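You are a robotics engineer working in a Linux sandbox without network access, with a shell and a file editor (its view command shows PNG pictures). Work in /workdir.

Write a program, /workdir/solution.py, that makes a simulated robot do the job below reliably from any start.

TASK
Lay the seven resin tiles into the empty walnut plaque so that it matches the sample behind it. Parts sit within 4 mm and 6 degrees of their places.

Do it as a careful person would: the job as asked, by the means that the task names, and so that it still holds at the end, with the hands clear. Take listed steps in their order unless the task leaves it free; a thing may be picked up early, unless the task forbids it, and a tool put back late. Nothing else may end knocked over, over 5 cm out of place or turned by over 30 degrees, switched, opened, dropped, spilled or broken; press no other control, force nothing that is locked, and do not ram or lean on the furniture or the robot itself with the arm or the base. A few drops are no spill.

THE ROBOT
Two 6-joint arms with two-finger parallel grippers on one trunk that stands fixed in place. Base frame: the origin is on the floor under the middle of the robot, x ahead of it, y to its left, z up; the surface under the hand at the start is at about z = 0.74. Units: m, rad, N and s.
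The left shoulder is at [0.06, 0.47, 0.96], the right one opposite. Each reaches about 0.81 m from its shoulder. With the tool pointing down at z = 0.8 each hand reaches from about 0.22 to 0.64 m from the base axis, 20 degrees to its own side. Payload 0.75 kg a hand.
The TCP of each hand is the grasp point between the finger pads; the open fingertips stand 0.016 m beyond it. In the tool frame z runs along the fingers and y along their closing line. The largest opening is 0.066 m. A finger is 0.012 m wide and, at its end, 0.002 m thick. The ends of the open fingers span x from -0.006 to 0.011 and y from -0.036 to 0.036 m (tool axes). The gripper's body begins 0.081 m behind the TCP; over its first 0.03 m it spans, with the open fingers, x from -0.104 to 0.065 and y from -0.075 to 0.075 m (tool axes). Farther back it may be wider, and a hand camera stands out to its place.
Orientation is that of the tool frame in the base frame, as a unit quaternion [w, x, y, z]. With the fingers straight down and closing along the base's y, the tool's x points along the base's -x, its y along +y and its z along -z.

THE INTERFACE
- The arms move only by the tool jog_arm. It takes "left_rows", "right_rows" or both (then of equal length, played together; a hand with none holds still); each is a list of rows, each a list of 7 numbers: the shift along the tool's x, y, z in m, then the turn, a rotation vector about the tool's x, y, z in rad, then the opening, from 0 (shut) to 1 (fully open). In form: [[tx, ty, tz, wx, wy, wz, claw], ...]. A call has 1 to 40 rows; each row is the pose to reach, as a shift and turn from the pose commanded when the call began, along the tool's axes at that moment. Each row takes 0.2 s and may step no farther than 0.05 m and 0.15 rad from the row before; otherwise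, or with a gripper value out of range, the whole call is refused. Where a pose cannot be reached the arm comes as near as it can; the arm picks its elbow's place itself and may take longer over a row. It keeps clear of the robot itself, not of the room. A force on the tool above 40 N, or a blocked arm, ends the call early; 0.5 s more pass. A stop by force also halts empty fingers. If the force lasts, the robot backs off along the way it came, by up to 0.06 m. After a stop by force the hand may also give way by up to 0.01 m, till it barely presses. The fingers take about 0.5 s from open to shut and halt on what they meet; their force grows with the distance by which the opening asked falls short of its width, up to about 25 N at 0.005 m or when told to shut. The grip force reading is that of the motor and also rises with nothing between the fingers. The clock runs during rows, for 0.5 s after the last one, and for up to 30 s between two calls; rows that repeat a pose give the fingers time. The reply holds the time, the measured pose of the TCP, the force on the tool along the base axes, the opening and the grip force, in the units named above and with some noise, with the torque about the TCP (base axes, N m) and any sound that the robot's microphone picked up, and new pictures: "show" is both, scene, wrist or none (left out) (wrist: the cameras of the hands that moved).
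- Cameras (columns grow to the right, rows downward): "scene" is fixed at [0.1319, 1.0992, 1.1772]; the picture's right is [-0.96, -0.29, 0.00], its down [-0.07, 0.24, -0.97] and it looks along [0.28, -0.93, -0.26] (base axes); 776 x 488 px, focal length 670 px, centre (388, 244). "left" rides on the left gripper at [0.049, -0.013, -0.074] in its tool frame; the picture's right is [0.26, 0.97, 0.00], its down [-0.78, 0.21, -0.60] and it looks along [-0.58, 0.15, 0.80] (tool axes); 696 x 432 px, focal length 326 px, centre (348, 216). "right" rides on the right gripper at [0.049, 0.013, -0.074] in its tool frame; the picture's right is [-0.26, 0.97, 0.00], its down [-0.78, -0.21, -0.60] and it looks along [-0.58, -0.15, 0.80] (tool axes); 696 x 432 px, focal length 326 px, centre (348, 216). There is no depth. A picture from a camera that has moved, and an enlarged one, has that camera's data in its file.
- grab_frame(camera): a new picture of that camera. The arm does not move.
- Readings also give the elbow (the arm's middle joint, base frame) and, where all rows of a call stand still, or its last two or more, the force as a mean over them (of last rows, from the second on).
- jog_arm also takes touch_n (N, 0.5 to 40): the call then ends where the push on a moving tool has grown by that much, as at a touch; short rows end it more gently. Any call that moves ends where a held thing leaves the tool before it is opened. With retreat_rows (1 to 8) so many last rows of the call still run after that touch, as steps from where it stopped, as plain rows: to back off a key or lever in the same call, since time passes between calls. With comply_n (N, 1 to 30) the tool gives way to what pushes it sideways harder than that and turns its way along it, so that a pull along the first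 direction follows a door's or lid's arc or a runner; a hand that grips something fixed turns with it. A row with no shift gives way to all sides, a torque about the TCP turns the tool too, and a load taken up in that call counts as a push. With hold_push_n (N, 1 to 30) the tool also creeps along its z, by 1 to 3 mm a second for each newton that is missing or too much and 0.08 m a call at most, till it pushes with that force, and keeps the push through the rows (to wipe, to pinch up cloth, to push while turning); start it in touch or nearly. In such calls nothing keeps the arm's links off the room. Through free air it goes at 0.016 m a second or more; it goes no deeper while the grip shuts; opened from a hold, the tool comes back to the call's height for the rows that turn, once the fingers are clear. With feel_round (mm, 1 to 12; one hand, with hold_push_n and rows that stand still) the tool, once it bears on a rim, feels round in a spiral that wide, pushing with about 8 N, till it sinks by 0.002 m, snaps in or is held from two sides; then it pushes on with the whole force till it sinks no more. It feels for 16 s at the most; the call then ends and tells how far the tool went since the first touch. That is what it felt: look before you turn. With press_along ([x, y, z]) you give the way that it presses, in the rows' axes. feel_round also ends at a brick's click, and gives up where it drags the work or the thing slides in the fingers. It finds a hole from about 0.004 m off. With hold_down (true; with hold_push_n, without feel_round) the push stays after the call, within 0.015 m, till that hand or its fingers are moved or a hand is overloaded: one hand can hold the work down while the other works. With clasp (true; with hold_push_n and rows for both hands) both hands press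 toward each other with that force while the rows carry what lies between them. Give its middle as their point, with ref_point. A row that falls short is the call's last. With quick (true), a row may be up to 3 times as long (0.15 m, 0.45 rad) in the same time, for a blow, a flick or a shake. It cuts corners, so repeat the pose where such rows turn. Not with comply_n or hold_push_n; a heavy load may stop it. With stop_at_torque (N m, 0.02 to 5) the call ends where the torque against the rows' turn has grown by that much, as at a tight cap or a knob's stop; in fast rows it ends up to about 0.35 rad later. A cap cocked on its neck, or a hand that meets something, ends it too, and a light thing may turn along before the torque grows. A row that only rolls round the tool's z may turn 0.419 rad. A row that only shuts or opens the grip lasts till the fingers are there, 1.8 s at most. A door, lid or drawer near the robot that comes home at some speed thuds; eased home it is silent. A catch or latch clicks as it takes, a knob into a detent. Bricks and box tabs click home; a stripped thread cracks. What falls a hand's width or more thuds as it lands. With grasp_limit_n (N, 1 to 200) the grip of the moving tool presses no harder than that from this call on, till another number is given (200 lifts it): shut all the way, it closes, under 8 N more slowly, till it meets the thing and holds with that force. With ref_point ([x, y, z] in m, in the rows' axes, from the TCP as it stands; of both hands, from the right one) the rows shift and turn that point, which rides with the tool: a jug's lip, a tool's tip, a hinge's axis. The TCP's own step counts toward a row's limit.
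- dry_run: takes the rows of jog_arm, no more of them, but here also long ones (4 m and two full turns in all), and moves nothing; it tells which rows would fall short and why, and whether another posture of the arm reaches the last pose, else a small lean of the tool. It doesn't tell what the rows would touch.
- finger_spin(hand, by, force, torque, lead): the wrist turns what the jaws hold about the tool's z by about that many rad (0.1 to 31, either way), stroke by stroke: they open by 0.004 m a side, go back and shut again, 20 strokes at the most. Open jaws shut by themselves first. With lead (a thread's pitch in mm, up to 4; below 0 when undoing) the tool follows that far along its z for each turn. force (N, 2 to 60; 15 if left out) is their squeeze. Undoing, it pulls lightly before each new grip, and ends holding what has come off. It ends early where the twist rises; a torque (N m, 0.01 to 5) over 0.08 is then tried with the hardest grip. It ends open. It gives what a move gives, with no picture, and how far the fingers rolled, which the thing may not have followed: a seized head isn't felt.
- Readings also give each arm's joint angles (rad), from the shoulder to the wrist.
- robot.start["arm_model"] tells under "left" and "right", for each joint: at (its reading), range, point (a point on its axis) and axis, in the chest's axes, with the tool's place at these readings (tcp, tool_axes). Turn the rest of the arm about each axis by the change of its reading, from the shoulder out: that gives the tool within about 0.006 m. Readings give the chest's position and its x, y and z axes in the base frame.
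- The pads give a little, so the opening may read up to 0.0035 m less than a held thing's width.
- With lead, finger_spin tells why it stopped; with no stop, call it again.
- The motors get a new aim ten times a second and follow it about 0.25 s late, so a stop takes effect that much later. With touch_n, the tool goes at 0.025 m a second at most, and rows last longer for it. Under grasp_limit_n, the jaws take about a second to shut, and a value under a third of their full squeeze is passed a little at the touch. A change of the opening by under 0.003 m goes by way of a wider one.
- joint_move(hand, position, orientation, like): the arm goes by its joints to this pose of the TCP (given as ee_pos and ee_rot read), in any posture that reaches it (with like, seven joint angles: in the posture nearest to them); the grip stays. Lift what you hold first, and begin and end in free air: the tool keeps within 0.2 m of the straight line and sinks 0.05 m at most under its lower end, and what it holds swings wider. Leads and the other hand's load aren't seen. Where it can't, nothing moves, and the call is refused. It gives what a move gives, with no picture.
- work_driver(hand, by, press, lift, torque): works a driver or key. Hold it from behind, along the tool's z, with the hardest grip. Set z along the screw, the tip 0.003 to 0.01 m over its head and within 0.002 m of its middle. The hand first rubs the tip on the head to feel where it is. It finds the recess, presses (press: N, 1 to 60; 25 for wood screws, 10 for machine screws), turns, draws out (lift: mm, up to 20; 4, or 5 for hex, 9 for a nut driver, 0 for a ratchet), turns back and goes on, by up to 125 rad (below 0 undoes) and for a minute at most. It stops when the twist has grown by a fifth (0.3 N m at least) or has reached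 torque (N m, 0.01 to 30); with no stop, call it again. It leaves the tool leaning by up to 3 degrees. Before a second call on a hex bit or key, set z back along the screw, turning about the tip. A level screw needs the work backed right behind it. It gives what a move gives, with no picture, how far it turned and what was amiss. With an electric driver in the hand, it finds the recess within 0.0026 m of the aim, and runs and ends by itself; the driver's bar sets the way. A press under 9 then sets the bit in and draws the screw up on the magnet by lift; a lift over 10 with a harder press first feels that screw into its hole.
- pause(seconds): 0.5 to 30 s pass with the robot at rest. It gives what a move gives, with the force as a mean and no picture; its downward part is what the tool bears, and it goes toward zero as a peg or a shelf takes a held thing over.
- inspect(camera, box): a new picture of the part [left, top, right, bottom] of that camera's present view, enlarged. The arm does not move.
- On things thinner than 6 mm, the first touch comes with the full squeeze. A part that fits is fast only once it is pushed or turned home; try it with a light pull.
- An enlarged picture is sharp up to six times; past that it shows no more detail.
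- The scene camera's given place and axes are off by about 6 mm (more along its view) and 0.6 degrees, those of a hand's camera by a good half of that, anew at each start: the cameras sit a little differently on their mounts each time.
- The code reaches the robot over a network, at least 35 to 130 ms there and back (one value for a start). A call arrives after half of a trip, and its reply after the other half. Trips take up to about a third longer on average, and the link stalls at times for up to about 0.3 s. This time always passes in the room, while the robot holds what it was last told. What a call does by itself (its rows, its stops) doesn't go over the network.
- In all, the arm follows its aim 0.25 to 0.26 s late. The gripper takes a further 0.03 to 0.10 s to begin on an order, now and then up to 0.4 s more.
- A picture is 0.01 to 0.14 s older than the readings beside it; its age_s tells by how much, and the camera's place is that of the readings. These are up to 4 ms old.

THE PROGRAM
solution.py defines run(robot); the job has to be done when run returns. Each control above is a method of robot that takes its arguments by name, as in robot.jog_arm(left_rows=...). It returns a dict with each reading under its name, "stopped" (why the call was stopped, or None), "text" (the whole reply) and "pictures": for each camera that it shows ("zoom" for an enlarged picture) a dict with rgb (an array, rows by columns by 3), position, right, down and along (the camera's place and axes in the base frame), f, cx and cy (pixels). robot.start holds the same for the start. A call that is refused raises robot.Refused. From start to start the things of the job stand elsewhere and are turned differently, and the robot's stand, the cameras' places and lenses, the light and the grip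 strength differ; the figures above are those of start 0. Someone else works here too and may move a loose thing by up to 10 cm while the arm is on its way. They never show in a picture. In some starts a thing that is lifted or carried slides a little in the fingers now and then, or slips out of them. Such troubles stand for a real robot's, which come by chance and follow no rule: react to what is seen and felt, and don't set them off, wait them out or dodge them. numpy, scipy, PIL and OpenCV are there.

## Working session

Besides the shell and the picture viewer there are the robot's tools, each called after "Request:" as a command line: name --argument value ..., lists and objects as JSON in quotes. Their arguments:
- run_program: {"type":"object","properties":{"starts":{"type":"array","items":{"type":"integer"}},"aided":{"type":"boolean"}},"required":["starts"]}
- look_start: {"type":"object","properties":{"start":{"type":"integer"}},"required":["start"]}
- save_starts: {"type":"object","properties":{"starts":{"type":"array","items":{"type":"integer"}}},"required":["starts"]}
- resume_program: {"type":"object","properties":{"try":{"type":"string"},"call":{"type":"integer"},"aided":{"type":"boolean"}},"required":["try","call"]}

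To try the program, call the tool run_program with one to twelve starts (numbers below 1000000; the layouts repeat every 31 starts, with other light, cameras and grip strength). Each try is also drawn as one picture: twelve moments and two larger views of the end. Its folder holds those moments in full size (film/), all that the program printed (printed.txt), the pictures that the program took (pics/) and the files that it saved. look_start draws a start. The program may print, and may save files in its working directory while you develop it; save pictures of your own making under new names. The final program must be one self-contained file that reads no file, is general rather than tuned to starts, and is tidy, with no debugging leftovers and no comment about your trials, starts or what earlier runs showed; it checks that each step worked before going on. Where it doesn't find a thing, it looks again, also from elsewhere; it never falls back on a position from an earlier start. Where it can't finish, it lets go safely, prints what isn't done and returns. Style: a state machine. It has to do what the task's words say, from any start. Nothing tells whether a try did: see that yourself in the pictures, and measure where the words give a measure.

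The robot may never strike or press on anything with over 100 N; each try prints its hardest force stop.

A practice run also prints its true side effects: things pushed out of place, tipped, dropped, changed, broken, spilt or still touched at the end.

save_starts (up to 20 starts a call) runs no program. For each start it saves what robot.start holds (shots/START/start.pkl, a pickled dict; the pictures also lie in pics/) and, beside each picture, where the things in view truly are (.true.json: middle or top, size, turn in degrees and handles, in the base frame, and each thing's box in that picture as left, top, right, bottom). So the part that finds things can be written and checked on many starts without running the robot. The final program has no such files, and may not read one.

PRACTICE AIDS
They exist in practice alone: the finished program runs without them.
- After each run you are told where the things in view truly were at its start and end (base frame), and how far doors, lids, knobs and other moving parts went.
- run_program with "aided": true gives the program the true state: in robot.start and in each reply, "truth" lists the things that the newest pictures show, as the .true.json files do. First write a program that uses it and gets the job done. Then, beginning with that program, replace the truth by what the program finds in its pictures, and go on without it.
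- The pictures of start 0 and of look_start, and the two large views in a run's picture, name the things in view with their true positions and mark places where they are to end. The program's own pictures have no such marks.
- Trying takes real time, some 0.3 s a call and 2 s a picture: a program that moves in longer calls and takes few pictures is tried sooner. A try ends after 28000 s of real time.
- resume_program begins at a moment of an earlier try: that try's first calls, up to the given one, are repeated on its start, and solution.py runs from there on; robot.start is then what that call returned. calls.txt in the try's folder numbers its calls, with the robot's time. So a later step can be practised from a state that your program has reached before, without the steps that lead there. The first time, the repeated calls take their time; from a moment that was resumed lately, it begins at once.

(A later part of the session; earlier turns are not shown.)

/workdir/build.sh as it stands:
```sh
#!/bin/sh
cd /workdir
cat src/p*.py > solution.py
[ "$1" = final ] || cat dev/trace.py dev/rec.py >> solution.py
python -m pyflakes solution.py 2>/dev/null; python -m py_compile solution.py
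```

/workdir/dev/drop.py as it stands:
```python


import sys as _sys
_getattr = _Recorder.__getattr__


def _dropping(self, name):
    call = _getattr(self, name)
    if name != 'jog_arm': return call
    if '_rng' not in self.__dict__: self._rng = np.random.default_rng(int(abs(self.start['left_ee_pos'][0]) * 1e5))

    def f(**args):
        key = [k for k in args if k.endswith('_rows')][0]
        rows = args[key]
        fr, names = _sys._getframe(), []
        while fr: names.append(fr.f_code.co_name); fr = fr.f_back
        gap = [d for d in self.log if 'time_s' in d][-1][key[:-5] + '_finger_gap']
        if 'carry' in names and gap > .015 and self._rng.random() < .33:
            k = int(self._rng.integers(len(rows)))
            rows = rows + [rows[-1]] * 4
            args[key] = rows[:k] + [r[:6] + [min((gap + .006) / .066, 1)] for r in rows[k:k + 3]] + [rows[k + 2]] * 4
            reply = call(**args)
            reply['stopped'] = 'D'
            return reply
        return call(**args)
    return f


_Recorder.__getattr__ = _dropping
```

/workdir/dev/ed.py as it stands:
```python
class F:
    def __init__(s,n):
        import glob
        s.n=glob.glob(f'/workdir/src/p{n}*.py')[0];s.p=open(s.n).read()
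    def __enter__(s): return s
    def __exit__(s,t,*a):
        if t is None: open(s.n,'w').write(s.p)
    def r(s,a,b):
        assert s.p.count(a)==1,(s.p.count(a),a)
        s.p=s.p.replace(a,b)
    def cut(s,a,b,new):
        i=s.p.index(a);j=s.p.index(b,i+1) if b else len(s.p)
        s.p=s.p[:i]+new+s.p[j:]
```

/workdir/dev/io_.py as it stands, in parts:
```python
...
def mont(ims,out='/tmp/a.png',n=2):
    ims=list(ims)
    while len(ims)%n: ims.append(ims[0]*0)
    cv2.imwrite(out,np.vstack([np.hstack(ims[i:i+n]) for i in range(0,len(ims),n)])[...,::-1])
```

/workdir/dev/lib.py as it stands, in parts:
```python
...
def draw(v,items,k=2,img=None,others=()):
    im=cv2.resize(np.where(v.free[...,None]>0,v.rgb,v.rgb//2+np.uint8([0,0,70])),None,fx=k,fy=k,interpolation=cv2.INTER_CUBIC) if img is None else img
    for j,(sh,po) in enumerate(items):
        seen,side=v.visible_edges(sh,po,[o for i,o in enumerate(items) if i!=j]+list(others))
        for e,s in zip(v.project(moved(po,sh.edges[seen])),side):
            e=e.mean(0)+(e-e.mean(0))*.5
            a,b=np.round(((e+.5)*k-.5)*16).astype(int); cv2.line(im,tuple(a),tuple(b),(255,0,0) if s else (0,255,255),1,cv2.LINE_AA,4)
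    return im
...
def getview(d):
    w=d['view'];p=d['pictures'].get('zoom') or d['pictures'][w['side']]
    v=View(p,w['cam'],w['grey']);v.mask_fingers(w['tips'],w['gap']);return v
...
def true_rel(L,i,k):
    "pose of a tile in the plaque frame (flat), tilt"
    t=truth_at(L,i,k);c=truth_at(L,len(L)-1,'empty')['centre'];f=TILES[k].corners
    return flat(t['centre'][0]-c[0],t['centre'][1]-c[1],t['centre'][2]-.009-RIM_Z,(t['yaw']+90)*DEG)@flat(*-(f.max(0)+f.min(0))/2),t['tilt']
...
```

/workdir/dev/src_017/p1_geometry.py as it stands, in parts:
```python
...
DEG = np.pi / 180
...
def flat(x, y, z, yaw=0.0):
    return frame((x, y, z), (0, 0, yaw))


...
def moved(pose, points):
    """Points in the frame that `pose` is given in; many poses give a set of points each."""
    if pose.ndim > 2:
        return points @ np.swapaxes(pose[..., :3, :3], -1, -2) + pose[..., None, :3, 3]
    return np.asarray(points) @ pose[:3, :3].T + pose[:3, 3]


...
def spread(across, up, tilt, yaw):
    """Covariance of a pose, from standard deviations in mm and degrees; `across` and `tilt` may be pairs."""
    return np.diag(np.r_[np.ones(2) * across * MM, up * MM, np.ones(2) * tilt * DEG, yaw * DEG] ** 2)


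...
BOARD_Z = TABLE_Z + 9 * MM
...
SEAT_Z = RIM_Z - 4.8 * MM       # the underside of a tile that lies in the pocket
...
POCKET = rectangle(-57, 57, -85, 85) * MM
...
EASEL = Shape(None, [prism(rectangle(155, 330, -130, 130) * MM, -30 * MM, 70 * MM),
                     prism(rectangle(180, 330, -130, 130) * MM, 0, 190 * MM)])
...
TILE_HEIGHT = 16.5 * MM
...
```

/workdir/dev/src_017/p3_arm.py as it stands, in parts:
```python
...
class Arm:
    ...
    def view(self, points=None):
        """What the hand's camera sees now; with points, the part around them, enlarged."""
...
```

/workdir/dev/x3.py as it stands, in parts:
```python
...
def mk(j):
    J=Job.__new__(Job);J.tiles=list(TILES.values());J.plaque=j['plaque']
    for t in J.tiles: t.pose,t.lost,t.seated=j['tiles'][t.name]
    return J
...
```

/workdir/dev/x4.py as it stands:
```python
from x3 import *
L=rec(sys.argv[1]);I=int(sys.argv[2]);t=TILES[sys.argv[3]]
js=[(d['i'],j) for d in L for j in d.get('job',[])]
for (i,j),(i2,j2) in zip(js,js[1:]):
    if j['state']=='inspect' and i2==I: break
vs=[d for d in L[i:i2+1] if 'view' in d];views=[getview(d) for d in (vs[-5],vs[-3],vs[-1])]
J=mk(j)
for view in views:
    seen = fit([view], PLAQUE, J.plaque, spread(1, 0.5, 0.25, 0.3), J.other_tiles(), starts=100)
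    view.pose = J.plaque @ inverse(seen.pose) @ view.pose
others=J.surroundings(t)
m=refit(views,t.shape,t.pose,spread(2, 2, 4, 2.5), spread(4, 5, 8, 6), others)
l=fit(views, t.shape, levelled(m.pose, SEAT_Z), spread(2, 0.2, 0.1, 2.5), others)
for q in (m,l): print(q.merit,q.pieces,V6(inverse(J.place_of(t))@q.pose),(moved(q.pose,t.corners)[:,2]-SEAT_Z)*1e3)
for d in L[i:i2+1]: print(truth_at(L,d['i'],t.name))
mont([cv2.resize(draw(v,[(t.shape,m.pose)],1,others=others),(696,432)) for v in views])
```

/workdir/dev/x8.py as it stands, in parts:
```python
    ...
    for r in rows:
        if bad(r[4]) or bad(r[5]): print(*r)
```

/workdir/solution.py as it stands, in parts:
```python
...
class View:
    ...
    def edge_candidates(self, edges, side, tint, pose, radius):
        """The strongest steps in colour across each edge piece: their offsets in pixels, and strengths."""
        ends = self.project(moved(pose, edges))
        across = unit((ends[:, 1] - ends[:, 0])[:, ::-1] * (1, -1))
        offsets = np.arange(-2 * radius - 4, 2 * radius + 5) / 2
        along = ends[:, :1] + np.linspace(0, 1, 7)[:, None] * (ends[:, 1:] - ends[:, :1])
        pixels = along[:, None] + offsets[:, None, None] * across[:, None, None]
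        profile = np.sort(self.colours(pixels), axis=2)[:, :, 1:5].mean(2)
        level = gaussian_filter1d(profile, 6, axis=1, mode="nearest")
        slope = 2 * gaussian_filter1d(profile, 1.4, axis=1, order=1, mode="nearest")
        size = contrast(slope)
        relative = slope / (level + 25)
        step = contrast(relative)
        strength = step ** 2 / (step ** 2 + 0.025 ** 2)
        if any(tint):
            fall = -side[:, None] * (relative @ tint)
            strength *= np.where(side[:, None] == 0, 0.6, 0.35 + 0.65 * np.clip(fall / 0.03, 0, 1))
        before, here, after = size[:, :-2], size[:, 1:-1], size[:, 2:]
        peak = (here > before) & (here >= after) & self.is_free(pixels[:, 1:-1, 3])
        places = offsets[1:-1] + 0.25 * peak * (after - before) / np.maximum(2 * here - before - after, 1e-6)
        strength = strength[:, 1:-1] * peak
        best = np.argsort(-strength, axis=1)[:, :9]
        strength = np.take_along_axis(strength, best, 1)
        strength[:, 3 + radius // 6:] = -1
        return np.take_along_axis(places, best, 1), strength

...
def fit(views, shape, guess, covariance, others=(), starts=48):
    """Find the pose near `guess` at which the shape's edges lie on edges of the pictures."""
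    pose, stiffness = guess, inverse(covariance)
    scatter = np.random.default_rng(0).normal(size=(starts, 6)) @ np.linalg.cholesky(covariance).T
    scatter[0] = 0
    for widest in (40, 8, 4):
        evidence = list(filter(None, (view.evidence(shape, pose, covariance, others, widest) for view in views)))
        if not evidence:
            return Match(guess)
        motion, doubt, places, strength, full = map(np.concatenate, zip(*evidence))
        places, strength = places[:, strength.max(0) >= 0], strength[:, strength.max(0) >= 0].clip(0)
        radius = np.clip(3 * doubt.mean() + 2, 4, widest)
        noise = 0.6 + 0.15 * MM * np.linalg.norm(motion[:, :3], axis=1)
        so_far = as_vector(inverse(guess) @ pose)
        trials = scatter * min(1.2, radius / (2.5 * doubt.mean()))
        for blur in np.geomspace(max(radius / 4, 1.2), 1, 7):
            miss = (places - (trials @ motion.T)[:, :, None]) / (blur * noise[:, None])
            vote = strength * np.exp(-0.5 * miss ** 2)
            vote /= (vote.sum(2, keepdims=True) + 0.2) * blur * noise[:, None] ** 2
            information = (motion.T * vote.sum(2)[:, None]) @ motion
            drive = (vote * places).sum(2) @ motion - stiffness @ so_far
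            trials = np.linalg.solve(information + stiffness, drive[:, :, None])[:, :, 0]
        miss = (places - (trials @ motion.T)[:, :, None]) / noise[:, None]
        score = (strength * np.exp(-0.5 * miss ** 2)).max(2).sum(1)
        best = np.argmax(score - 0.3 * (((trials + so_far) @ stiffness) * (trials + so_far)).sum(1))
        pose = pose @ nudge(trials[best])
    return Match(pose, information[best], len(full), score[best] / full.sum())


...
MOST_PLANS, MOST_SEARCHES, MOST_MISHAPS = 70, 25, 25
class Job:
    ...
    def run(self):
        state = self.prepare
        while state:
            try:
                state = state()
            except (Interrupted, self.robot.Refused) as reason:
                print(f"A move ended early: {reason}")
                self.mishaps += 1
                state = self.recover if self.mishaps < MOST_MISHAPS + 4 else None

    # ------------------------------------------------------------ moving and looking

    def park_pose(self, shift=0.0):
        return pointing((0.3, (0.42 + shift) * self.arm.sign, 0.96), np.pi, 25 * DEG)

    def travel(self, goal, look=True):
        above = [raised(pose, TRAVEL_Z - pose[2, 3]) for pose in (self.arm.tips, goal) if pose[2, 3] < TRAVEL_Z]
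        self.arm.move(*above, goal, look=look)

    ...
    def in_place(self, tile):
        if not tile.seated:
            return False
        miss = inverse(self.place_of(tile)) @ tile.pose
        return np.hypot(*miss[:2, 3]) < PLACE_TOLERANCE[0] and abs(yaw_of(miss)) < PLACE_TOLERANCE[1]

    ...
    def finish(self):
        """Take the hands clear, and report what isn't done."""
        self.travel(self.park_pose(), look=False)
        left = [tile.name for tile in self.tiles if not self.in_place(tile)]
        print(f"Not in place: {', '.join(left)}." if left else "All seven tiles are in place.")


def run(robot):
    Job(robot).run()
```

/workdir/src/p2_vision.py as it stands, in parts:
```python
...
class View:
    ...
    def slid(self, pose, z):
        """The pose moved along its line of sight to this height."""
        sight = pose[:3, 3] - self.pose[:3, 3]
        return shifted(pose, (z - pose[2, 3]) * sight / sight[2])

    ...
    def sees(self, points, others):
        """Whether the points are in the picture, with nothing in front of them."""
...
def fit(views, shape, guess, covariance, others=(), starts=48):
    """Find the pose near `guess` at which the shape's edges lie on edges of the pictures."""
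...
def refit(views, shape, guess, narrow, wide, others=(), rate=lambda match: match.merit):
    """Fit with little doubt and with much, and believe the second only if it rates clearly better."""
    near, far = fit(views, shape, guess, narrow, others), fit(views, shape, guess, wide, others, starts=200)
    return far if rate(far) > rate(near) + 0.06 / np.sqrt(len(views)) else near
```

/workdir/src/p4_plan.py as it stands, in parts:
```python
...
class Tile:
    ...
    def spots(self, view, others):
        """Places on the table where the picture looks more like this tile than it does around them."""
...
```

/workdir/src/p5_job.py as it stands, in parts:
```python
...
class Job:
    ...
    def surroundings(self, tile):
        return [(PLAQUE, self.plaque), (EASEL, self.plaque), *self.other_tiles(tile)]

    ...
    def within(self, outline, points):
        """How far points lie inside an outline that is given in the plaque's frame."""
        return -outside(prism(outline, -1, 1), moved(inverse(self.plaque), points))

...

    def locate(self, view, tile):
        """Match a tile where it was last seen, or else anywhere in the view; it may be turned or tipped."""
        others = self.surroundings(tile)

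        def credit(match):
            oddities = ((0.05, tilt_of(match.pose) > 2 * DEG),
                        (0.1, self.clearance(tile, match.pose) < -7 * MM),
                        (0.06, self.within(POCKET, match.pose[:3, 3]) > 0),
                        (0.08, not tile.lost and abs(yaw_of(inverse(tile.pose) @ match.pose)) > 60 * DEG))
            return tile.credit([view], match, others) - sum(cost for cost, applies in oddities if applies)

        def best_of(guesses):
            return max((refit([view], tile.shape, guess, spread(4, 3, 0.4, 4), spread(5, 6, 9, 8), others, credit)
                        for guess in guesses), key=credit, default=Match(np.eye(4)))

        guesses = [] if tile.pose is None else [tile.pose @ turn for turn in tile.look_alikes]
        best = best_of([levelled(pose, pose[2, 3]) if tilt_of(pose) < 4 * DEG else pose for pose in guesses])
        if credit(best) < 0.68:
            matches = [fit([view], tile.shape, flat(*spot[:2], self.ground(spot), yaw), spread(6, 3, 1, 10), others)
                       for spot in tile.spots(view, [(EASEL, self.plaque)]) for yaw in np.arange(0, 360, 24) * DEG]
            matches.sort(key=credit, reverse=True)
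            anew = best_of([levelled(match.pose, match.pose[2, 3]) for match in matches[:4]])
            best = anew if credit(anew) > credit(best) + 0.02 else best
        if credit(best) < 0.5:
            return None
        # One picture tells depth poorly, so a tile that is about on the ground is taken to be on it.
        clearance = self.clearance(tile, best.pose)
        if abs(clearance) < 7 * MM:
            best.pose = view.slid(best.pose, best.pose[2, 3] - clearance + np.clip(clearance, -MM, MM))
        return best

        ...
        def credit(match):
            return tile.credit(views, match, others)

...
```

```bash
cd /workdir/dev; python - <<'E'
from ed import F
with F(5) as f:
    f.r('''    def locate(self, view, tile):''','''    def sightings(self, view, tile):
        """Poses worth trying for a tile that could lie anywhere in the view, even on top of those that are laid."""
        for spot in tile.spots(view, [(EASEL, self.plaque)]):
            ground = self.ground(spot)
            for z in (ground, SEAT_Z + TILE_HEIGHT) if ground > BOARD_Z else (ground,):
                x, y = view.slid(flat(*spot), z + TILE_HEIGHT / 2)[:2, 3]
                yield from (flat(x, y, z, yaw) for yaw in np.arange(0, 360, 24) * DEG)

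    def locate(self, view, tile):''')
    f.cut('''            matches = [fit([view], tile.shape, flat(*spot''','''            matches.sort''','''            matches = [fit([view], tile.shape, pose, spread(6, 3, 1, 10), others) for pose in self.sightings(view, tile)]
''')
    f.r("        if credit(best) < 0.5:\n            return None","        if credit(best) < (0.53 if tile.lost else 0.5):\n            return None")
E
sed -i 's/if bad(r\[4\]) or bad(r\[5\])/if bad(r[4])/' x8.py; time python x8.py '01[56]_*'
```

```text
270 282 [[0.9, 2.2, 12.7, 97.7], [0.9, 1.2, 6.1, 18.9], [0.2, 0.7, 82.2, 130.8], [0.1, 0.8, 24.8, 161.0]]
282 282 [[1.4, 7.3, 25.9, 99.9], [1.5, 8.2, 20.6, 23.8], [0.3, 2.6, 122.8, 179.6], [0.1, 4.3, 107.7, 159.4]]
015_start100 154 1 green [  4.3   1.  -93.8   0.    0. ] [ 2.5  3.1 -0.4  0.   0. ] 0.66 [0.459, 0.179, 0.758]
015_start107 30 3 purple None [1.6 2.2 0.4 0.  0. ] 0 [0.49, -0.347, 0.758]
015_start108 30 3 purple None [ 3.6 -3.4 -1.5  0.1  0. ] 0 [0.497, -0.395, 0.758]
/015_start95 30 3 purple None [ 6.4 -5.5 93.8  0.   0. ] 0 [0.526, -0.379, 0.758]
016_start112 30 3 purple [  4.4   5.4 -77.   14.8   0. ] [ 5.  -2.1  1.7  7.9  0. ] 0.71 [0.504, -0.309, 0.758]
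016_start113 30 3 purple None [ 0.5  1.1 -0.2  0.1  0. ] 0 [0.503, -0.34, 0.758]
016_start113 227 4 green None [2.3 4.5 0.  0.  0. ] 0 [0.249, 0.235, 0.749]
016_start113 319 1 pink [  6.4 -10.9   1.  -24.8  25. ] [  6.2  -9.8   0.7 -19.6  25. ] 0.59 [0.47, 0.13, 0.768]
016_start114 213 1 green [ 3.2 -5.   1.6 -8.9  9. ] [ 1.8 -6.  -0.6  6.1  9. ] 0.6 [0.368, 0.069, 0.753]
016_start115 86 4 orange None [  4.6  -1.3 105.7   0.    0. ] 0 [0.345, -0.061, 0.749]
016_start115 137 1 teal None [  5.3 -10.9   4.3 -13.9  14. ] 0 [0.509, -0.072, 0.781]
016_start115 336 6 purple [  97.7    3.4   26.3 -121.   121. ] [  11.7  -15.8   28.6 -119.9  121. ] 0.62 [0.567, -0.062, 0.784]
016_start115 361 2 purple [  15.     7.6  121.7 -161.   161. ] [  11.1   -3.9 -122.  -152.5  161. ] 0.64 [0.587, -0.063, 0.777]
016_start115 390 16 purple None [  99.9   -5.9   26.7 -159.4  161. ] 0 [0.587, -0.063, 0.777]
016_start115 878 1 pink [ 6.  -3.6 -2.4 -8.3 16. ] [ 8.1 -6.9 -2.  -8.1 16. ] 0.7 [0.537, -0.062, 0.778]
016_start115 904 16 purple None [   8.7    0.4  103.1 -104.9  121. ] 0 [0.644, -0.025, 0.757]
016_start116 30 3 purple [ 11.7  -0.4 130.8   0.1   0. ] [ 1.3  0.3 -0.3  0.   0. ] 0.55 [0.519, -0.386, 0.758]
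016_start118 120 4 orange None [70.9 23.8 65.4 -7.   7. ] 0 [0.371, -0.002, 0.753]
016_start118 344 1 white [ 14.8  -1.3  -8.8 -24.9  25. ] [ 18.6   3.9  -6.3 -11.9  25. ] 0.64 [0.418, -0.01, 0.762]
016_start118 414 1 white [ 11.3 -18.9   2.    0.    0. ] [ 18.9 -20.6  -0.1   0.    0. ] 0.63 [0.495, 0.0, 0.789]
016_start120 257 1 blue None [  38.7   10.1 -179.6    1.9    0. ] 0 [0.508, 0.046, 0.771]
016_start123 30 3 purple None [ 18.5   1.2 126.2   0.    0. ] 0 [0.489, -0.451, 0.758]
real	2m11.541s
user	4m15.434s
sys	0m0.279s
```

```bash
cd /workdir/dev; cat > x9.py <<'E'
from x5 import *
ims=[]
for a in sys.argv[1:]:
    run,I,k=a.split(':');L=rec(run);I=int(I)
    j=[j for d in L[:I] for j in d.get('job',[])][-1]
    J=mk(j);t=TILES[k];v=getview(L[I]);o=J.surroundings(t)
    m=J.locate(v,t);p,tl=true_rel(L,I,k);p=J.plaque@p
    q=refit([v],t.shape,p,spread(2,1,.4,1),spread(2,2,tl+.4,1),o)
    print(a,m and (m.merit,m.pieces,t.credit([v],m,o)),'true',q.merit,q.pieces,t.credit([v],q,o),v.sees(moved(p,t.face),o).sum())
    ims.append(draw(v,[(t.shape,m.pose if m else q.pose)],1,others=o))
mont(ims)
E
python x9.py 015_start100:154:green 016_start112:30:purple 016_start113:227:green 016_start115:137:teal
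```

```text
015_start100:154:green (np.float64(0.6580268782690872), 14, np.float64(0.6580268782690872)) true 0.7906977829838255 18 0.29069778298382554 5
016_start112:30:purple (np.float64(0.7060955101821483), 16, np.float64(0.7060955101821483)) true 0.5569763313019885 19 0.056976331301988536 11
016_start113:227:green None true 0.6957100682840386 11 0.19571006828403859 3
016_start115:137:teal None true 0.6312712422201946 59 0.6312712422201946 36
```

View /tmp/a.png

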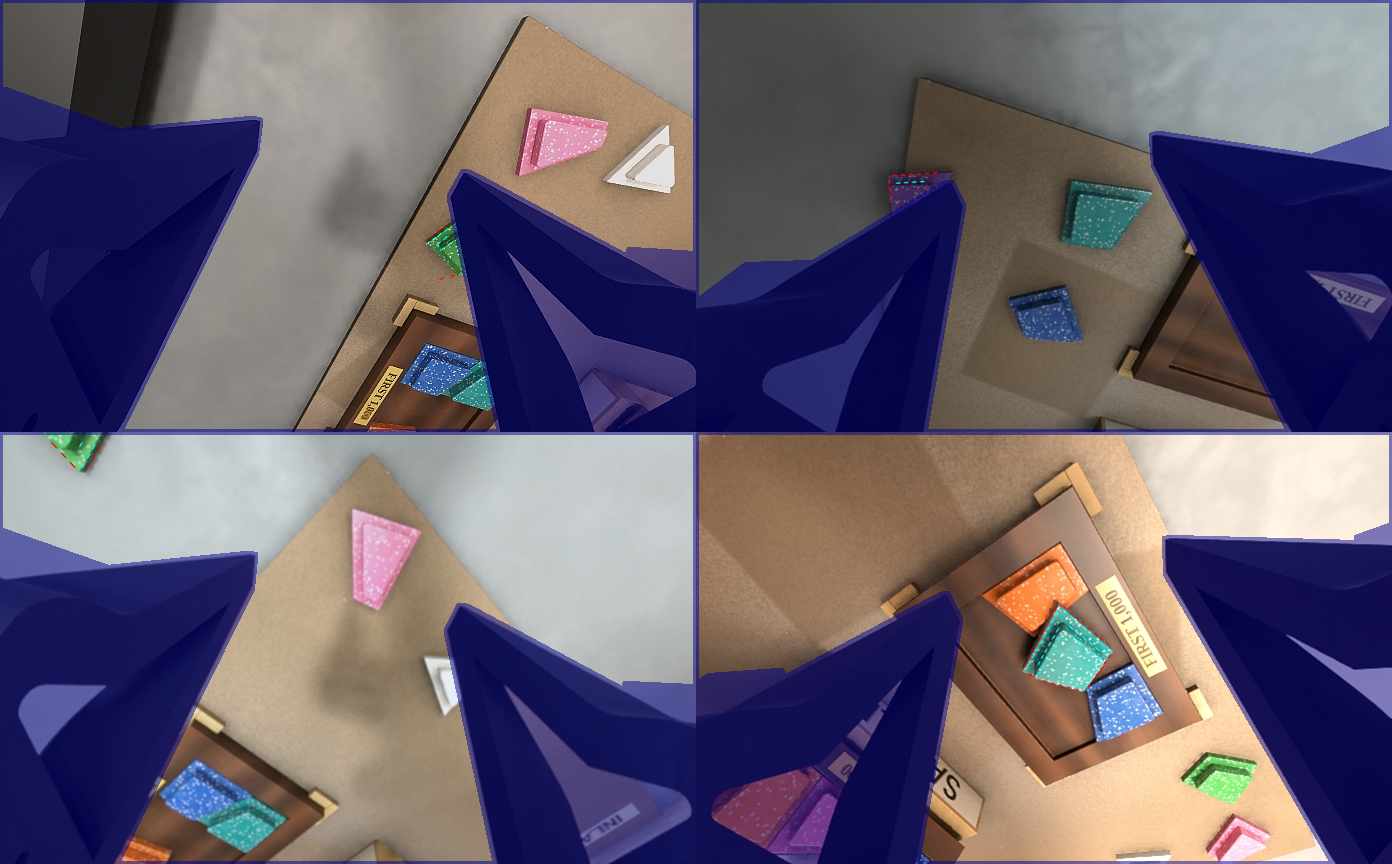

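```bash
cd /workdir/dev; python - <<'E'
from ed import F
with F(5) as f:
    f.r("(0.06, self.within(POCKET","(0.02, self.within(POCKET")
with F(4) as f:
    f.r("len(points) / 3 else","0.6 * len(points) else")
E
time python x8.py '01[56]_*'; python x5.py '01[56]_*' | grep -v "\[ *[0-9.]* *-\?[01]\.[0-9 ]* .*\] \["; python x3.py '01[56]_*' | grep -v "purple False True\||new  |"
```

```text
266 282 [[0.9, 2.2, 11.9, 17.8], [0.9, 1.4, 8.1, 18.9], [0.2, 0.8, 112.4, 158.9], [0.1, 0.8, 17.7, 161.0]]
282 282 [[1.4, 7.3, 25.9, 99.9], [1.5, 8.2, 20.6, 23.8], [0.3, 2.6, 122.8, 179.6], [0.1, 4.3, 107.7, 159.4]]
015_start100 154 1 green None [ 2.5  3.1 -0.4  0.   0. ] 0 [0.459, 0.179, 0.758]
015_start107 30 3 purple None [1.6 2.2 0.4 0.  0. ] 0 [0.49, -0.347, 0.758]
015_start108 30 3 purple None [ 3.6 -3.4 -1.5  0.1  0. ] 0 [0.497, -0.395, 0.758]
/015_start95 30 3 purple None [ 6.4 -5.5 93.8  0.   0. ] 0 [0.526, -0.379, 0.758]
/015_start99 30 3 purple [  8.    2.5 -86.6   5.2   0. ] [ 1.7 -0.8  0.7  0.   0. ] 0.62 [0.505, -0.332, 0.758]
016_start112 30 3 purple [  4.6  -0.3 -77.4   6.8   0. ] [ 5.  -2.1  1.7  7.9  0. ] 0.65 [0.504, -0.309, 0.758]
016_start112 132 1 teal [ 13.7   1.  158.9   0.    0. ] [1.4 1.8 0.1 0.1 0. ] 0.63 [0.425, -0.109, 0.758]
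016_start113 30 3 purple None [ 0.5  1.1 -0.2  0.1  0. ] 0 [0.503, -0.34, 0.758]
016_start113 227 4 green None [2.3 4.5 0.  0.  0. ] 0 [0.249, 0.235, 0.749]
016_start113 319 1 pink [  6.4 -10.9   1.  -24.8  25. ] [  6.2  -9.8   0.7 -19.6  25. ] 0.59 [0.47, 0.13, 0.768]
016_start114 213 1 green [ 3.2 -5.   1.6 -8.9  9. ] [ 1.8 -6.  -0.6  6.1  9. ] 0.6 [0.368, 0.069, 0.753]
016_start115 86 4 orange None [  4.6  -1.3 105.7   0.    0. ] 0 [0.345, -0.061, 0.749]
016_start115 137 1 teal [  5.  -10.3   4.5 -13.9  14. ] [  5.3 -10.9   4.3 -13.9  14. ] 0.58 [0.509, -0.072, 0.781]
016_start115 336 1 purple [  13.1    2.8  107.3 -121.   121. ] [  11.7  -15.8   28.6 -119.9  121. ] 0.56 [0.567, -0.062, 0.784]
016_start115 361 2 purple [   9.2   -2.3  121.8 -161.   161. ] [  11.1   -3.9 -122.  -152.5  161. ] 0.65 [0.587, -0.063, 0.777]
016_start115 390 16 purple None [  99.9   -5.9   26.7 -159.4  161. ] 0 [0.587, -0.063, 0.777]
016_start115 878 1 pink [ 6.  -3.6 -2.4 -8.3 16. ] [ 8.1 -6.9 -2.  -8.1 16. ] 0.7 [0.537, -0.062, 0.778]
016_start115 904 16 purple None [   8.7    0.4  103.1 -104.9  121. ] 0 [0.644, -0.025, 0.757]
016_start116 30 3 purple None [ 1.3  0.3 -0.3  0.   0. ] 0 [0.519, -0.386, 0.758]
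016_start116 134 1 green None [   9.7    1.1 -162.7   21.2    0. ] 0 [0.433, 0.105, 0.758]
016_start117 30 3 purple [ 17.8   0.5 153.3   0.    0. ] [0.6 1.2 2.1 0.  0. ] 0.7 [0.54, -0.412, 0.749]
016_start117 282 1 purple None [1.1 0.6 0.2 0.1 0. ] 0 [0.547, -0.245, 0.758]
016_start118 120 4 orange None [70.9 23.8 65.4 -7.   7. ] 0 [0.371, -0.002, 0.753]
016_start118 344 1 white None [ 18.6   3.9  -6.3 -11.9  25. ] 0 [0.418, -0.01, 0.762]
016_start118 414 1 white [ 11.3 -18.9   2.    0.    0. ] [ 18.9 -20.6  -0.1   0.    0. ] 0.63 [0.495, 0.0, 0.789]
016_start120 257 1 blue None [  38.7   10.1 -179.6    1.9    0. ] 0 [0.508, 0.046, 0.771]
016_start123 30 3 purple None [ 18.5   1.2 126.2   0.    0. ] 0 [0.489, -0.451, 0.758]
470 476 [[1.0, 2.0100000000000025, 3.0620000000000007, 19.6], [0.5, 1.0, 1.1, 18.8], [0.2, 0.5, 0.9310000000000003, 2.5], [0.1, 0.4, 2.0, 4.2]]
475 476 [[1.0, 2.1, 4.75799999999997, 15.6], [0.6, 1.7, 5.455999999999994, 18.4], [0.2, 0.6, 1.5559999999999945, 158.3], [0.2, 1.2, 3.3259999999999987, 10.7]]
015_start110 77 approach orange None [1.6 0.6 1.2 4.9 0. ] None
016_start111 169 withdraw teal [  8.5 -18.8  -0.4   0.9   0. ] [  8.5 -18.4  -0.4   1.    0. ] 0.69
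016_start111 195 approach green None [ 0.6  0.5 -0.3  0.1  0. ] None
016_start113 44 approach blue None [  7.5  -4.  -90.1   0.1   0. ] None
016_start113 217 withdraw green None None None
016_start119 209 approach pink None [ 1.3  0.7 -0.4  0.   0. ] None
016_start120 47 approach blue None [ 12.   -4.9 158.3   3.4   0. ] None
1234 covered 16
015_start102 285 orange False False False 0.505 0.771 0.0 |new seat |old seat
016_start115 340 purple False False False 11.874 0.784 121.0 |new far |old far
016_start115 409 pink False True False 2.103 0.771 0.0 |new LOST |old 
016_start115 441 pink False True False 0.774 0.771 0.0 |new LOST |old 
016_start115 455 pink False True False 1.862 0.771 0.0 |new LOST |old 
016_start115 483 pink False True False 1.97 0.771 0.0 |new LOST |old 
016_start115 527 pink False True False 3.039 0.771 0.0 |new LOST |old 
016_start115 527 purple False False True 99.748 0.777 163.0 |new far |old far
016_start115 541 pink False True False 1.071 0.771 0.0 |new LOST |old 
016_start115 574 pink False True False 1.138 0.771 0.0 |new LOST |old 
016_start115 589 pink False True False 1.439 0.771 0.0 |new LOST |old 
016_start115 604 pink False True False 1.342 0.771 0.0 |new LOST |old 
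016_start115 632 pink False True False 0.766 0.771 0.0 |new LOST |old 
016_start115 646 pink False True False 2.415 0.771 0.0 |new LOST |old 
016_start115 662 pink False True False 0.502 0.771 0.0 |new LOST |old 
016_start115 688 pink False True False 0.369 0.771 0.0 |new LOST |old 
016_start115 702 pink False True False 2.466 0.771 0.0 |new LOST |old 
016_start115 716 pink False True False 1.372 0.771 0.0 |new LOST |old 
016_start115 744 pink False True False 2.58 0.771 0.0 |new LOST |old 
016_start115 758 pink False True False 1.136 0.771 0.0 |new LOST |old 
016_start115 822 pink False True False 53.546 0.78 20.0 |new LOST |old LOST
016_start115 834 pink False True False 13.808 0.78 20.0 |new LOST |old far
016_start115 847 pink False True False 14.567 0.779 18.0 |new LOST |old far
016_start115 862 pink False True False 16.721 0.78 19.0 |new LOST |old LOST
016_start119 249 blue False True False 5.701 0.771 0.0 |new LOST |old 
016_start120 256 pink False True False 18.029 0.789 0.0 |new LOST |old LOST
016_start120 261 blue False True False 38.741 0.771 0.0 |new LOST |old far
016_start120 288 teal False True False 0.869 0.771 0.0 |new LOST |old 
016_start120 288 blue False True False 45.668 0.771 0.0 |new LOST |old far
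016_start120 306 teal False True False 92.85 0.769 16.0 |new LOST |old LOST
real	2m0.675s
user	3m53.013s
sys	0m0.235s
```

```bash
cd /workdir/dev; python - <<'E'
from ed import F
with F(4) as f:
    f.r("if len(foreign) > 0.6 * len(points) else","if len(foreign) else")
E
python x4.py 015_start102 285 orange; grep "^#2[5-9][0-9]-\|^#30[0-9]" ../runs/015_start102/out.txt | cut -c1-200; grep -h "seated True" ../runs/01[56]*/out.txt | cut -d'=' -f3 | awk '{print $1,$2,$5,$6,$7}' | sort | uniq -c
```

```text
0.6286796729000804 123 [-0.18 -0.81  2.16  4.26 -0.84 -0.12] [2.98 0.07 1.07 4.51]
0.5926890001770242 124 [-0.82 -1.21  0.09  0.03 -0.05  0.09] [0.08 0.06 0.11 0.13]
{'name': 'orange inlay tile', 'centre': [0.51, -0.07, 0.771], 'size': [0.049, 0.069, 0.018], 'yaw': -90.0, 'tilt': 0, 'foot_top_z': [0.762, 0.78]}
{'name': 'orange inlay tile', 'centre': [0.51, -0.07, 0.771], 'size': [0.049, 0.069, 0.018], 'yaw': -90.0, 'tilt': 0, 'foot_top_z': [0.762, 0.78]}
{'name': 'orange inlay tile', 'centre': [0.51, -0.07, 0.771], 'size': [0.049, 0.069, 0.018], 'yaw': -90.0, 'tilt': 0, 'foot_top_z': [0.762, 0.78]}
{'name': 'orange inlay tile', 'centre': [0.51, -0.07, 0.771], 'size': [0.049, 0.069, 0.018], 'yaw': -90.0, 'tilt': 0, 'foot_top_z': [0.762, 0.78]}
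{'name': 'orange inlay tile', 'centre': [0.51, -0.07, 0.771], 'size': [0.049, 0.069, 0.018], 'yaw': -90.0, 'tilt': 0, 'foot_top_z': [0.762, 0.78]}
{'name': 'orange inlay tile', 'centre': [0.51, -0.07, 0.771], 'size': [0.049, 0.069, 0.018], 'yaw': -90.0, 'tilt': 0, 'foot_top_z': [0.762, 0.78]}
#250-251 606s carry>insert gap 34.6 held -0.4 0.6 -0.3 -0.6 -0.4 0.2
#252-255 614s insert>slide rel 0.9 -0.4 1.8 -0.1 -0.1 -0.1
#256-256 616s slide>release off -1.0 -0.1 0.3 -0.1 -0.2 0.1
#257-258 618s release>withdraw
#259-260 624s withdraw>inspect
#261-265 634s inspect>plan bl(-0.6,1.3,-0.3) or(-0.9,-1.0,0.3) te(0.8,1.0,-0.2) gr(0.9,0.6,1.1) pi(-0.7,-0.1,0.2)
#266-265 634s plan>approach == green right FINAL c4.8 h90 l36 w36.7 room 2.4 seated True
#266-268 644s approach>grasp at 568.8 -66.1 761.6 -0.1 -0.1 -0.5 tilt 0
#269-274 654s grasp>slide gap 36.2 held -0.0 -1.0 -1.9 -0.2 0.0 0.1
#275-276 658s slide>release off 0.9 -0.2 -0.8 0.4 -0.1 0.5
#277-278 660s release>withdraw
#279-280 666s withdraw>inspect
#281-285 675s inspect>plan bl(-0.1,0.6,-0.3) or(UP -0.2,-0.8,2.2,4.3,-0.8,-0.1) te(1.1,0.3,0.0) gr(0.1,-0.8,-1.0) pi(-0.4,-0.4,0.0)
#286-285 675s plan>approach == orange right FINAL c3.4 h10 l6 w31.8 room 1.0 seated False
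#286-287 682s approach>grasp at 510.8 -71.4 764.2 4.3 -0.9 -1.7 tilt 4
#288-293 693s grasp>lift gap 31.4 held -0.2 -0.0 0.7 0.0 -0.1 0.0
#294-294 695s lift>carry gap 31.4 held 0.1 -0.8 -1.1 -2.7 1.7 -0.2
#295-295 697s carry>insert gap 31.4 held 0.2 -0.8 -0.8 -2.9 1.8 -0.1
#296-298 703s insert>slide rel 0.2 0.4 2.3 0.2 -0.1 -0.0
#299-299 705s slide>release off -0.3 -0.9 1.4 0.4 -0.6 0.1
#300-301 707s release>withdraw
#302-303 713s withdraw>inspect
#304-308 722s inspect>plan bl(-0.1,0.8,-0.2) or(-0.5,-0.7,0.7) te(1.0,0.4,0.2) gr(0.9,-0.4,-0.3) pi(-0.4,0.2,0.5)
#309-308 722s plan>approach == purple right FINAL c4.2 h62 l30 w26.4 room 1.4 seated False
#309-310 728s approach>grasp at 502.3 -309.9 745.4 0.2 -0.2 48.8 tilt 0
      1 blue left h-180 l30 w43.4
      1 blue left h0 l6 w43.4
      1 green right h-0 l24 w43.2
      1 green right h12 l12 w43.2
      4 green right h12 l24 w43.2
      1 green right h12 l30 w43.2
      4 green right h12 l36 w43.2
      1 green right h12 l6 w43.2
      2 green right h90 l36 w36.7
      1 orange right h-0 l12 w31.9
      1 orange right h-0 l24 w31.9
      1 orange right h10 l12 w31.8
      1 orange right h10 l24 w31.8
      1 orange right h10 l6 w31.8
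      2 pink right h10 l18 w52.6
      2 pink right h10 l6 w52.6
      2 purple left h0 l39 w37.2
      2 purple right h-168 l-24 w36.2
      2 purple right h0 l24 w37.2
      2 purple right h0 l30 w37.2
      1 purple right h0 l36 w37.2
      1 purple right h12 l39 w36.2
      3 purple right h62 l18 w26.4
      2 purple right h62 l24 w26.4
      2 purple right h62 l30 w26.4
      4 purple right h62 l36 w26.4
      4 purple right h62 l39 w26.4
      3 purple right h90 l30 w26.6
      3 purple right h90 l36 w26.6
      2 purple right h90 l39 w26.6
      1 teal left h-90 l24 w44.3
      4 teal left h0 l18 w43.4
      1 teal left h0 l24 w43.4
      3 teal left h0 l30 w43.4
      1 teal right h69 l24 w45.8
      1 teal right h69 l30 w45.8
      2 white left h-0 l24 w33.8
```

View /tmp/a.png

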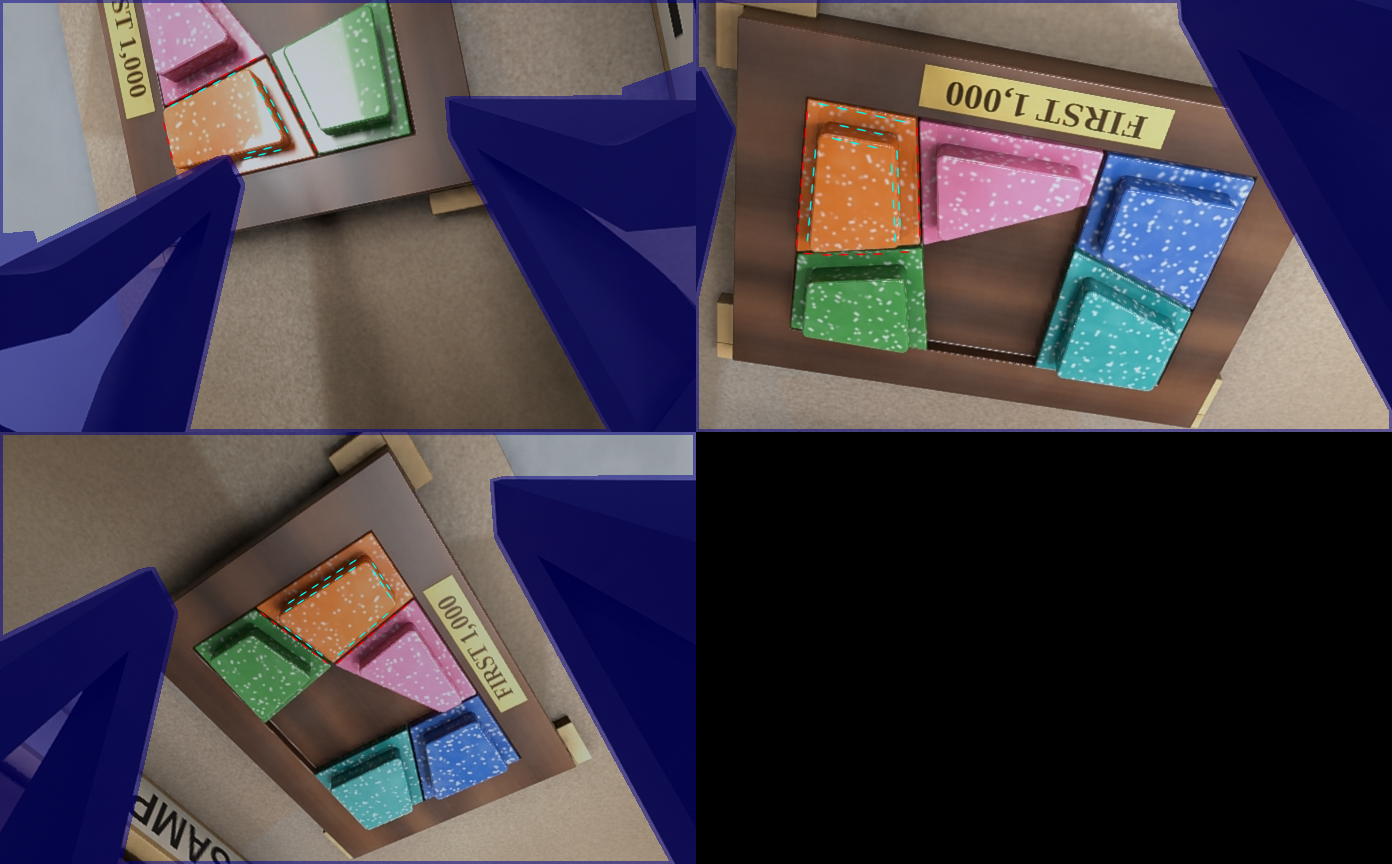

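```bash
cd /workdir/dev; python - <<'E'
from ed import F
with F(2) as f:
    f.r("        strength[:, 3 + radius // 6:] = -1\n","        strength[:, 3 + radius // 6:] = 0\n")
    f.r("        places, strength = places[:, strength.max(0) >= 0], strength[:, strength.max(0) >= 0].clip(0)\n","        used = max(strength.any(0).sum(), 1)\n        places, strength = places[:, :used], strength[:, :used]\n")
with F(5) as f:
    f.r('''                state = self.recover if self.mishaps < MOST_MISHAPS + 4 else None
''','''                state = self.recover if self.mishaps < MOST_MISHAPS + 4 else None
        left = [tile.name for tile in self.tiles if not self.in_place(tile)]
        print(f"Not in place: {', '.join(left)}." if left else "All seven tiles are in place.")
''')
    f.cut('''        """Take the hands clear, and report''','''

def run(robot)''','''        """Take the hands clear."""
        self.travel(self.park_pose(), look=False)
''')
    f.r('''            matches = [fit([view], tile.shape, pose, spread(6, 3, 1, 10), others) for pose in self.sightings(view, tile)]
            matches.sort(key=credit, reverse=True)
''','''            matches = sorted((fit([view], tile.shape, pose, spread(6, 3, 1, 10), others)
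                              for pose in self.sightings(view, tile)), key=credit, reverse=True)
''')
E
python x8.py '01[56]_*'; python x5.py '01[56]_*' | grep -v "\[ *[0-9.]* *-\?[01]\.[0-9 ]* .*\] \["; cd ..; awk 'length>120{print FILENAME": "FNR}' src/*; ./build.sh; cat dev/drop.py >> solution.py; df -h . | tail -1; du -sh runs
```

```text
277 282 [[1.0, 2.3, 12.0, 15.0], [0.9, 1.2, 8.2, 18.9], [0.2, 0.8, 89.8, 130.8], [0.1, 0.8, 24.8, 161.0]]
282 282 [[1.4, 7.3, 25.9, 99.9], [1.5, 8.2, 20.6, 23.8], [0.3, 2.6, 122.8, 179.6], [0.1, 4.3, 107.7, 159.4]]
/015_start95 30 3 purple [ 5.7 -5.  84.   7.4  0. ] [ 6.4 -5.5 93.8  0.   0. ] 0.58 [0.526, -0.379, 0.758]
016_start112 30 3 purple [  4.6  -0.3 -77.4   6.8   0. ] [ 5.  -2.1  1.7  7.9  0. ] 0.65 [0.504, -0.309, 0.758]
016_start113 319 1 pink [  6.4 -10.9   1.  -24.8  25. ] [  6.2  -9.8   0.7 -19.6  25. ] 0.59 [0.47, 0.13, 0.768]
016_start114 213 1 green [ 3.2 -5.   1.6 -8.9  9. ] [ 1.8 -6.  -0.6  6.1  9. ] 0.6 [0.368, 0.069, 0.753]
016_start115 86 4 orange [  6.5  -0.9 -84.3   0.    0. ] [  4.6  -1.3 105.7   0.    0. ] 0.68 [0.345, -0.061, 0.749]
016_start115 137 1 teal [  5.  -10.3   4.5 -13.9  14. ] [  5.3 -10.9   4.3 -13.9  14. ] 0.58 [0.509, -0.072, 0.781]
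016_start115 336 1 purple [  13.1    2.8  107.3 -121.   121. ] [  11.7  -15.8   28.6 -119.9  121. ] 0.56 [0.567, -0.062, 0.784]
016_start115 361 2 purple [  15.     7.6  121.7 -161.   161. ] [  11.1   -3.9 -122.  -152.5  161. ] 0.64 [0.587, -0.063, 0.777]
016_start115 390 16 purple None [  99.9   -5.9   26.7 -159.4  161. ] 0 [0.587, -0.063, 0.777]
016_start115 878 1 pink [ 6.  -3.6 -2.4 -8.3 16. ] [ 8.1 -6.9 -2.  -8.1 16. ] 0.7 [0.537, -0.062, 0.778]
016_start115 904 16 purple None [   8.7    0.4  103.1 -104.9  121. ] 0 [0.644, -0.025, 0.757]
016_start116 30 3 purple [ 11.7  -0.4 130.8   0.1   0. ] [ 1.3  0.3 -0.3  0.   0. ] 0.55 [0.519, -0.386, 0.758]
016_start118 120 4 orange None [70.9 23.8 65.4 -7.   7. ] 0 [0.371, -0.002, 0.753]
016_start118 344 1 white [ 14.8  -1.3  -8.8 -24.9  25. ] [ 18.6   3.9  -6.3 -11.9  25. ] 0.64 [0.418, -0.01, 0.762]
016_start118 414 1 white [ 11.3 -18.9   2.    0.    0. ] [ 18.9 -20.6  -0.1   0.    0. ] 0.63 [0.495, 0.0, 0.789]
016_start120 257 1 blue None [  38.7   10.1 -179.6    1.9    0. ] 0 [0.508, 0.046, 0.771]
016_start123 30 3 purple None [ 18.5   1.2 126.2   0.    0. ] 0 [0.489, -0.451, 0.758]
474 476 [[1.0, 2.069999999999999, 3.226999999999998, 19.6], [0.5, 1.0, 1.1, 18.8], [0.2, 0.5699999999999988, 1.0, 90.1], [0.1, 0.4, 2.0, 4.2]]
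475 476 [[1.0, 2.1, 4.75799999999997, 15.6], [0.6, 1.7, 5.455999999999994, 18.4], [0.2, 0.6, 1.5559999999999945, 158.3], [0.2, 1.2, 3.3259999999999987, 10.7]]
016_start111 169 withdraw teal [  8.5 -18.8  -0.4   0.9   0. ] [  8.5 -18.4  -0.4   1.    0. ] 0.69
016_start113 217 withdraw green None None None
016_start120 47 approach blue None [ 12.   -4.9 158.3   3.4   0. ] None
/dev/vda        252G  4.0G   78G   5% /
2.4G	runs
```

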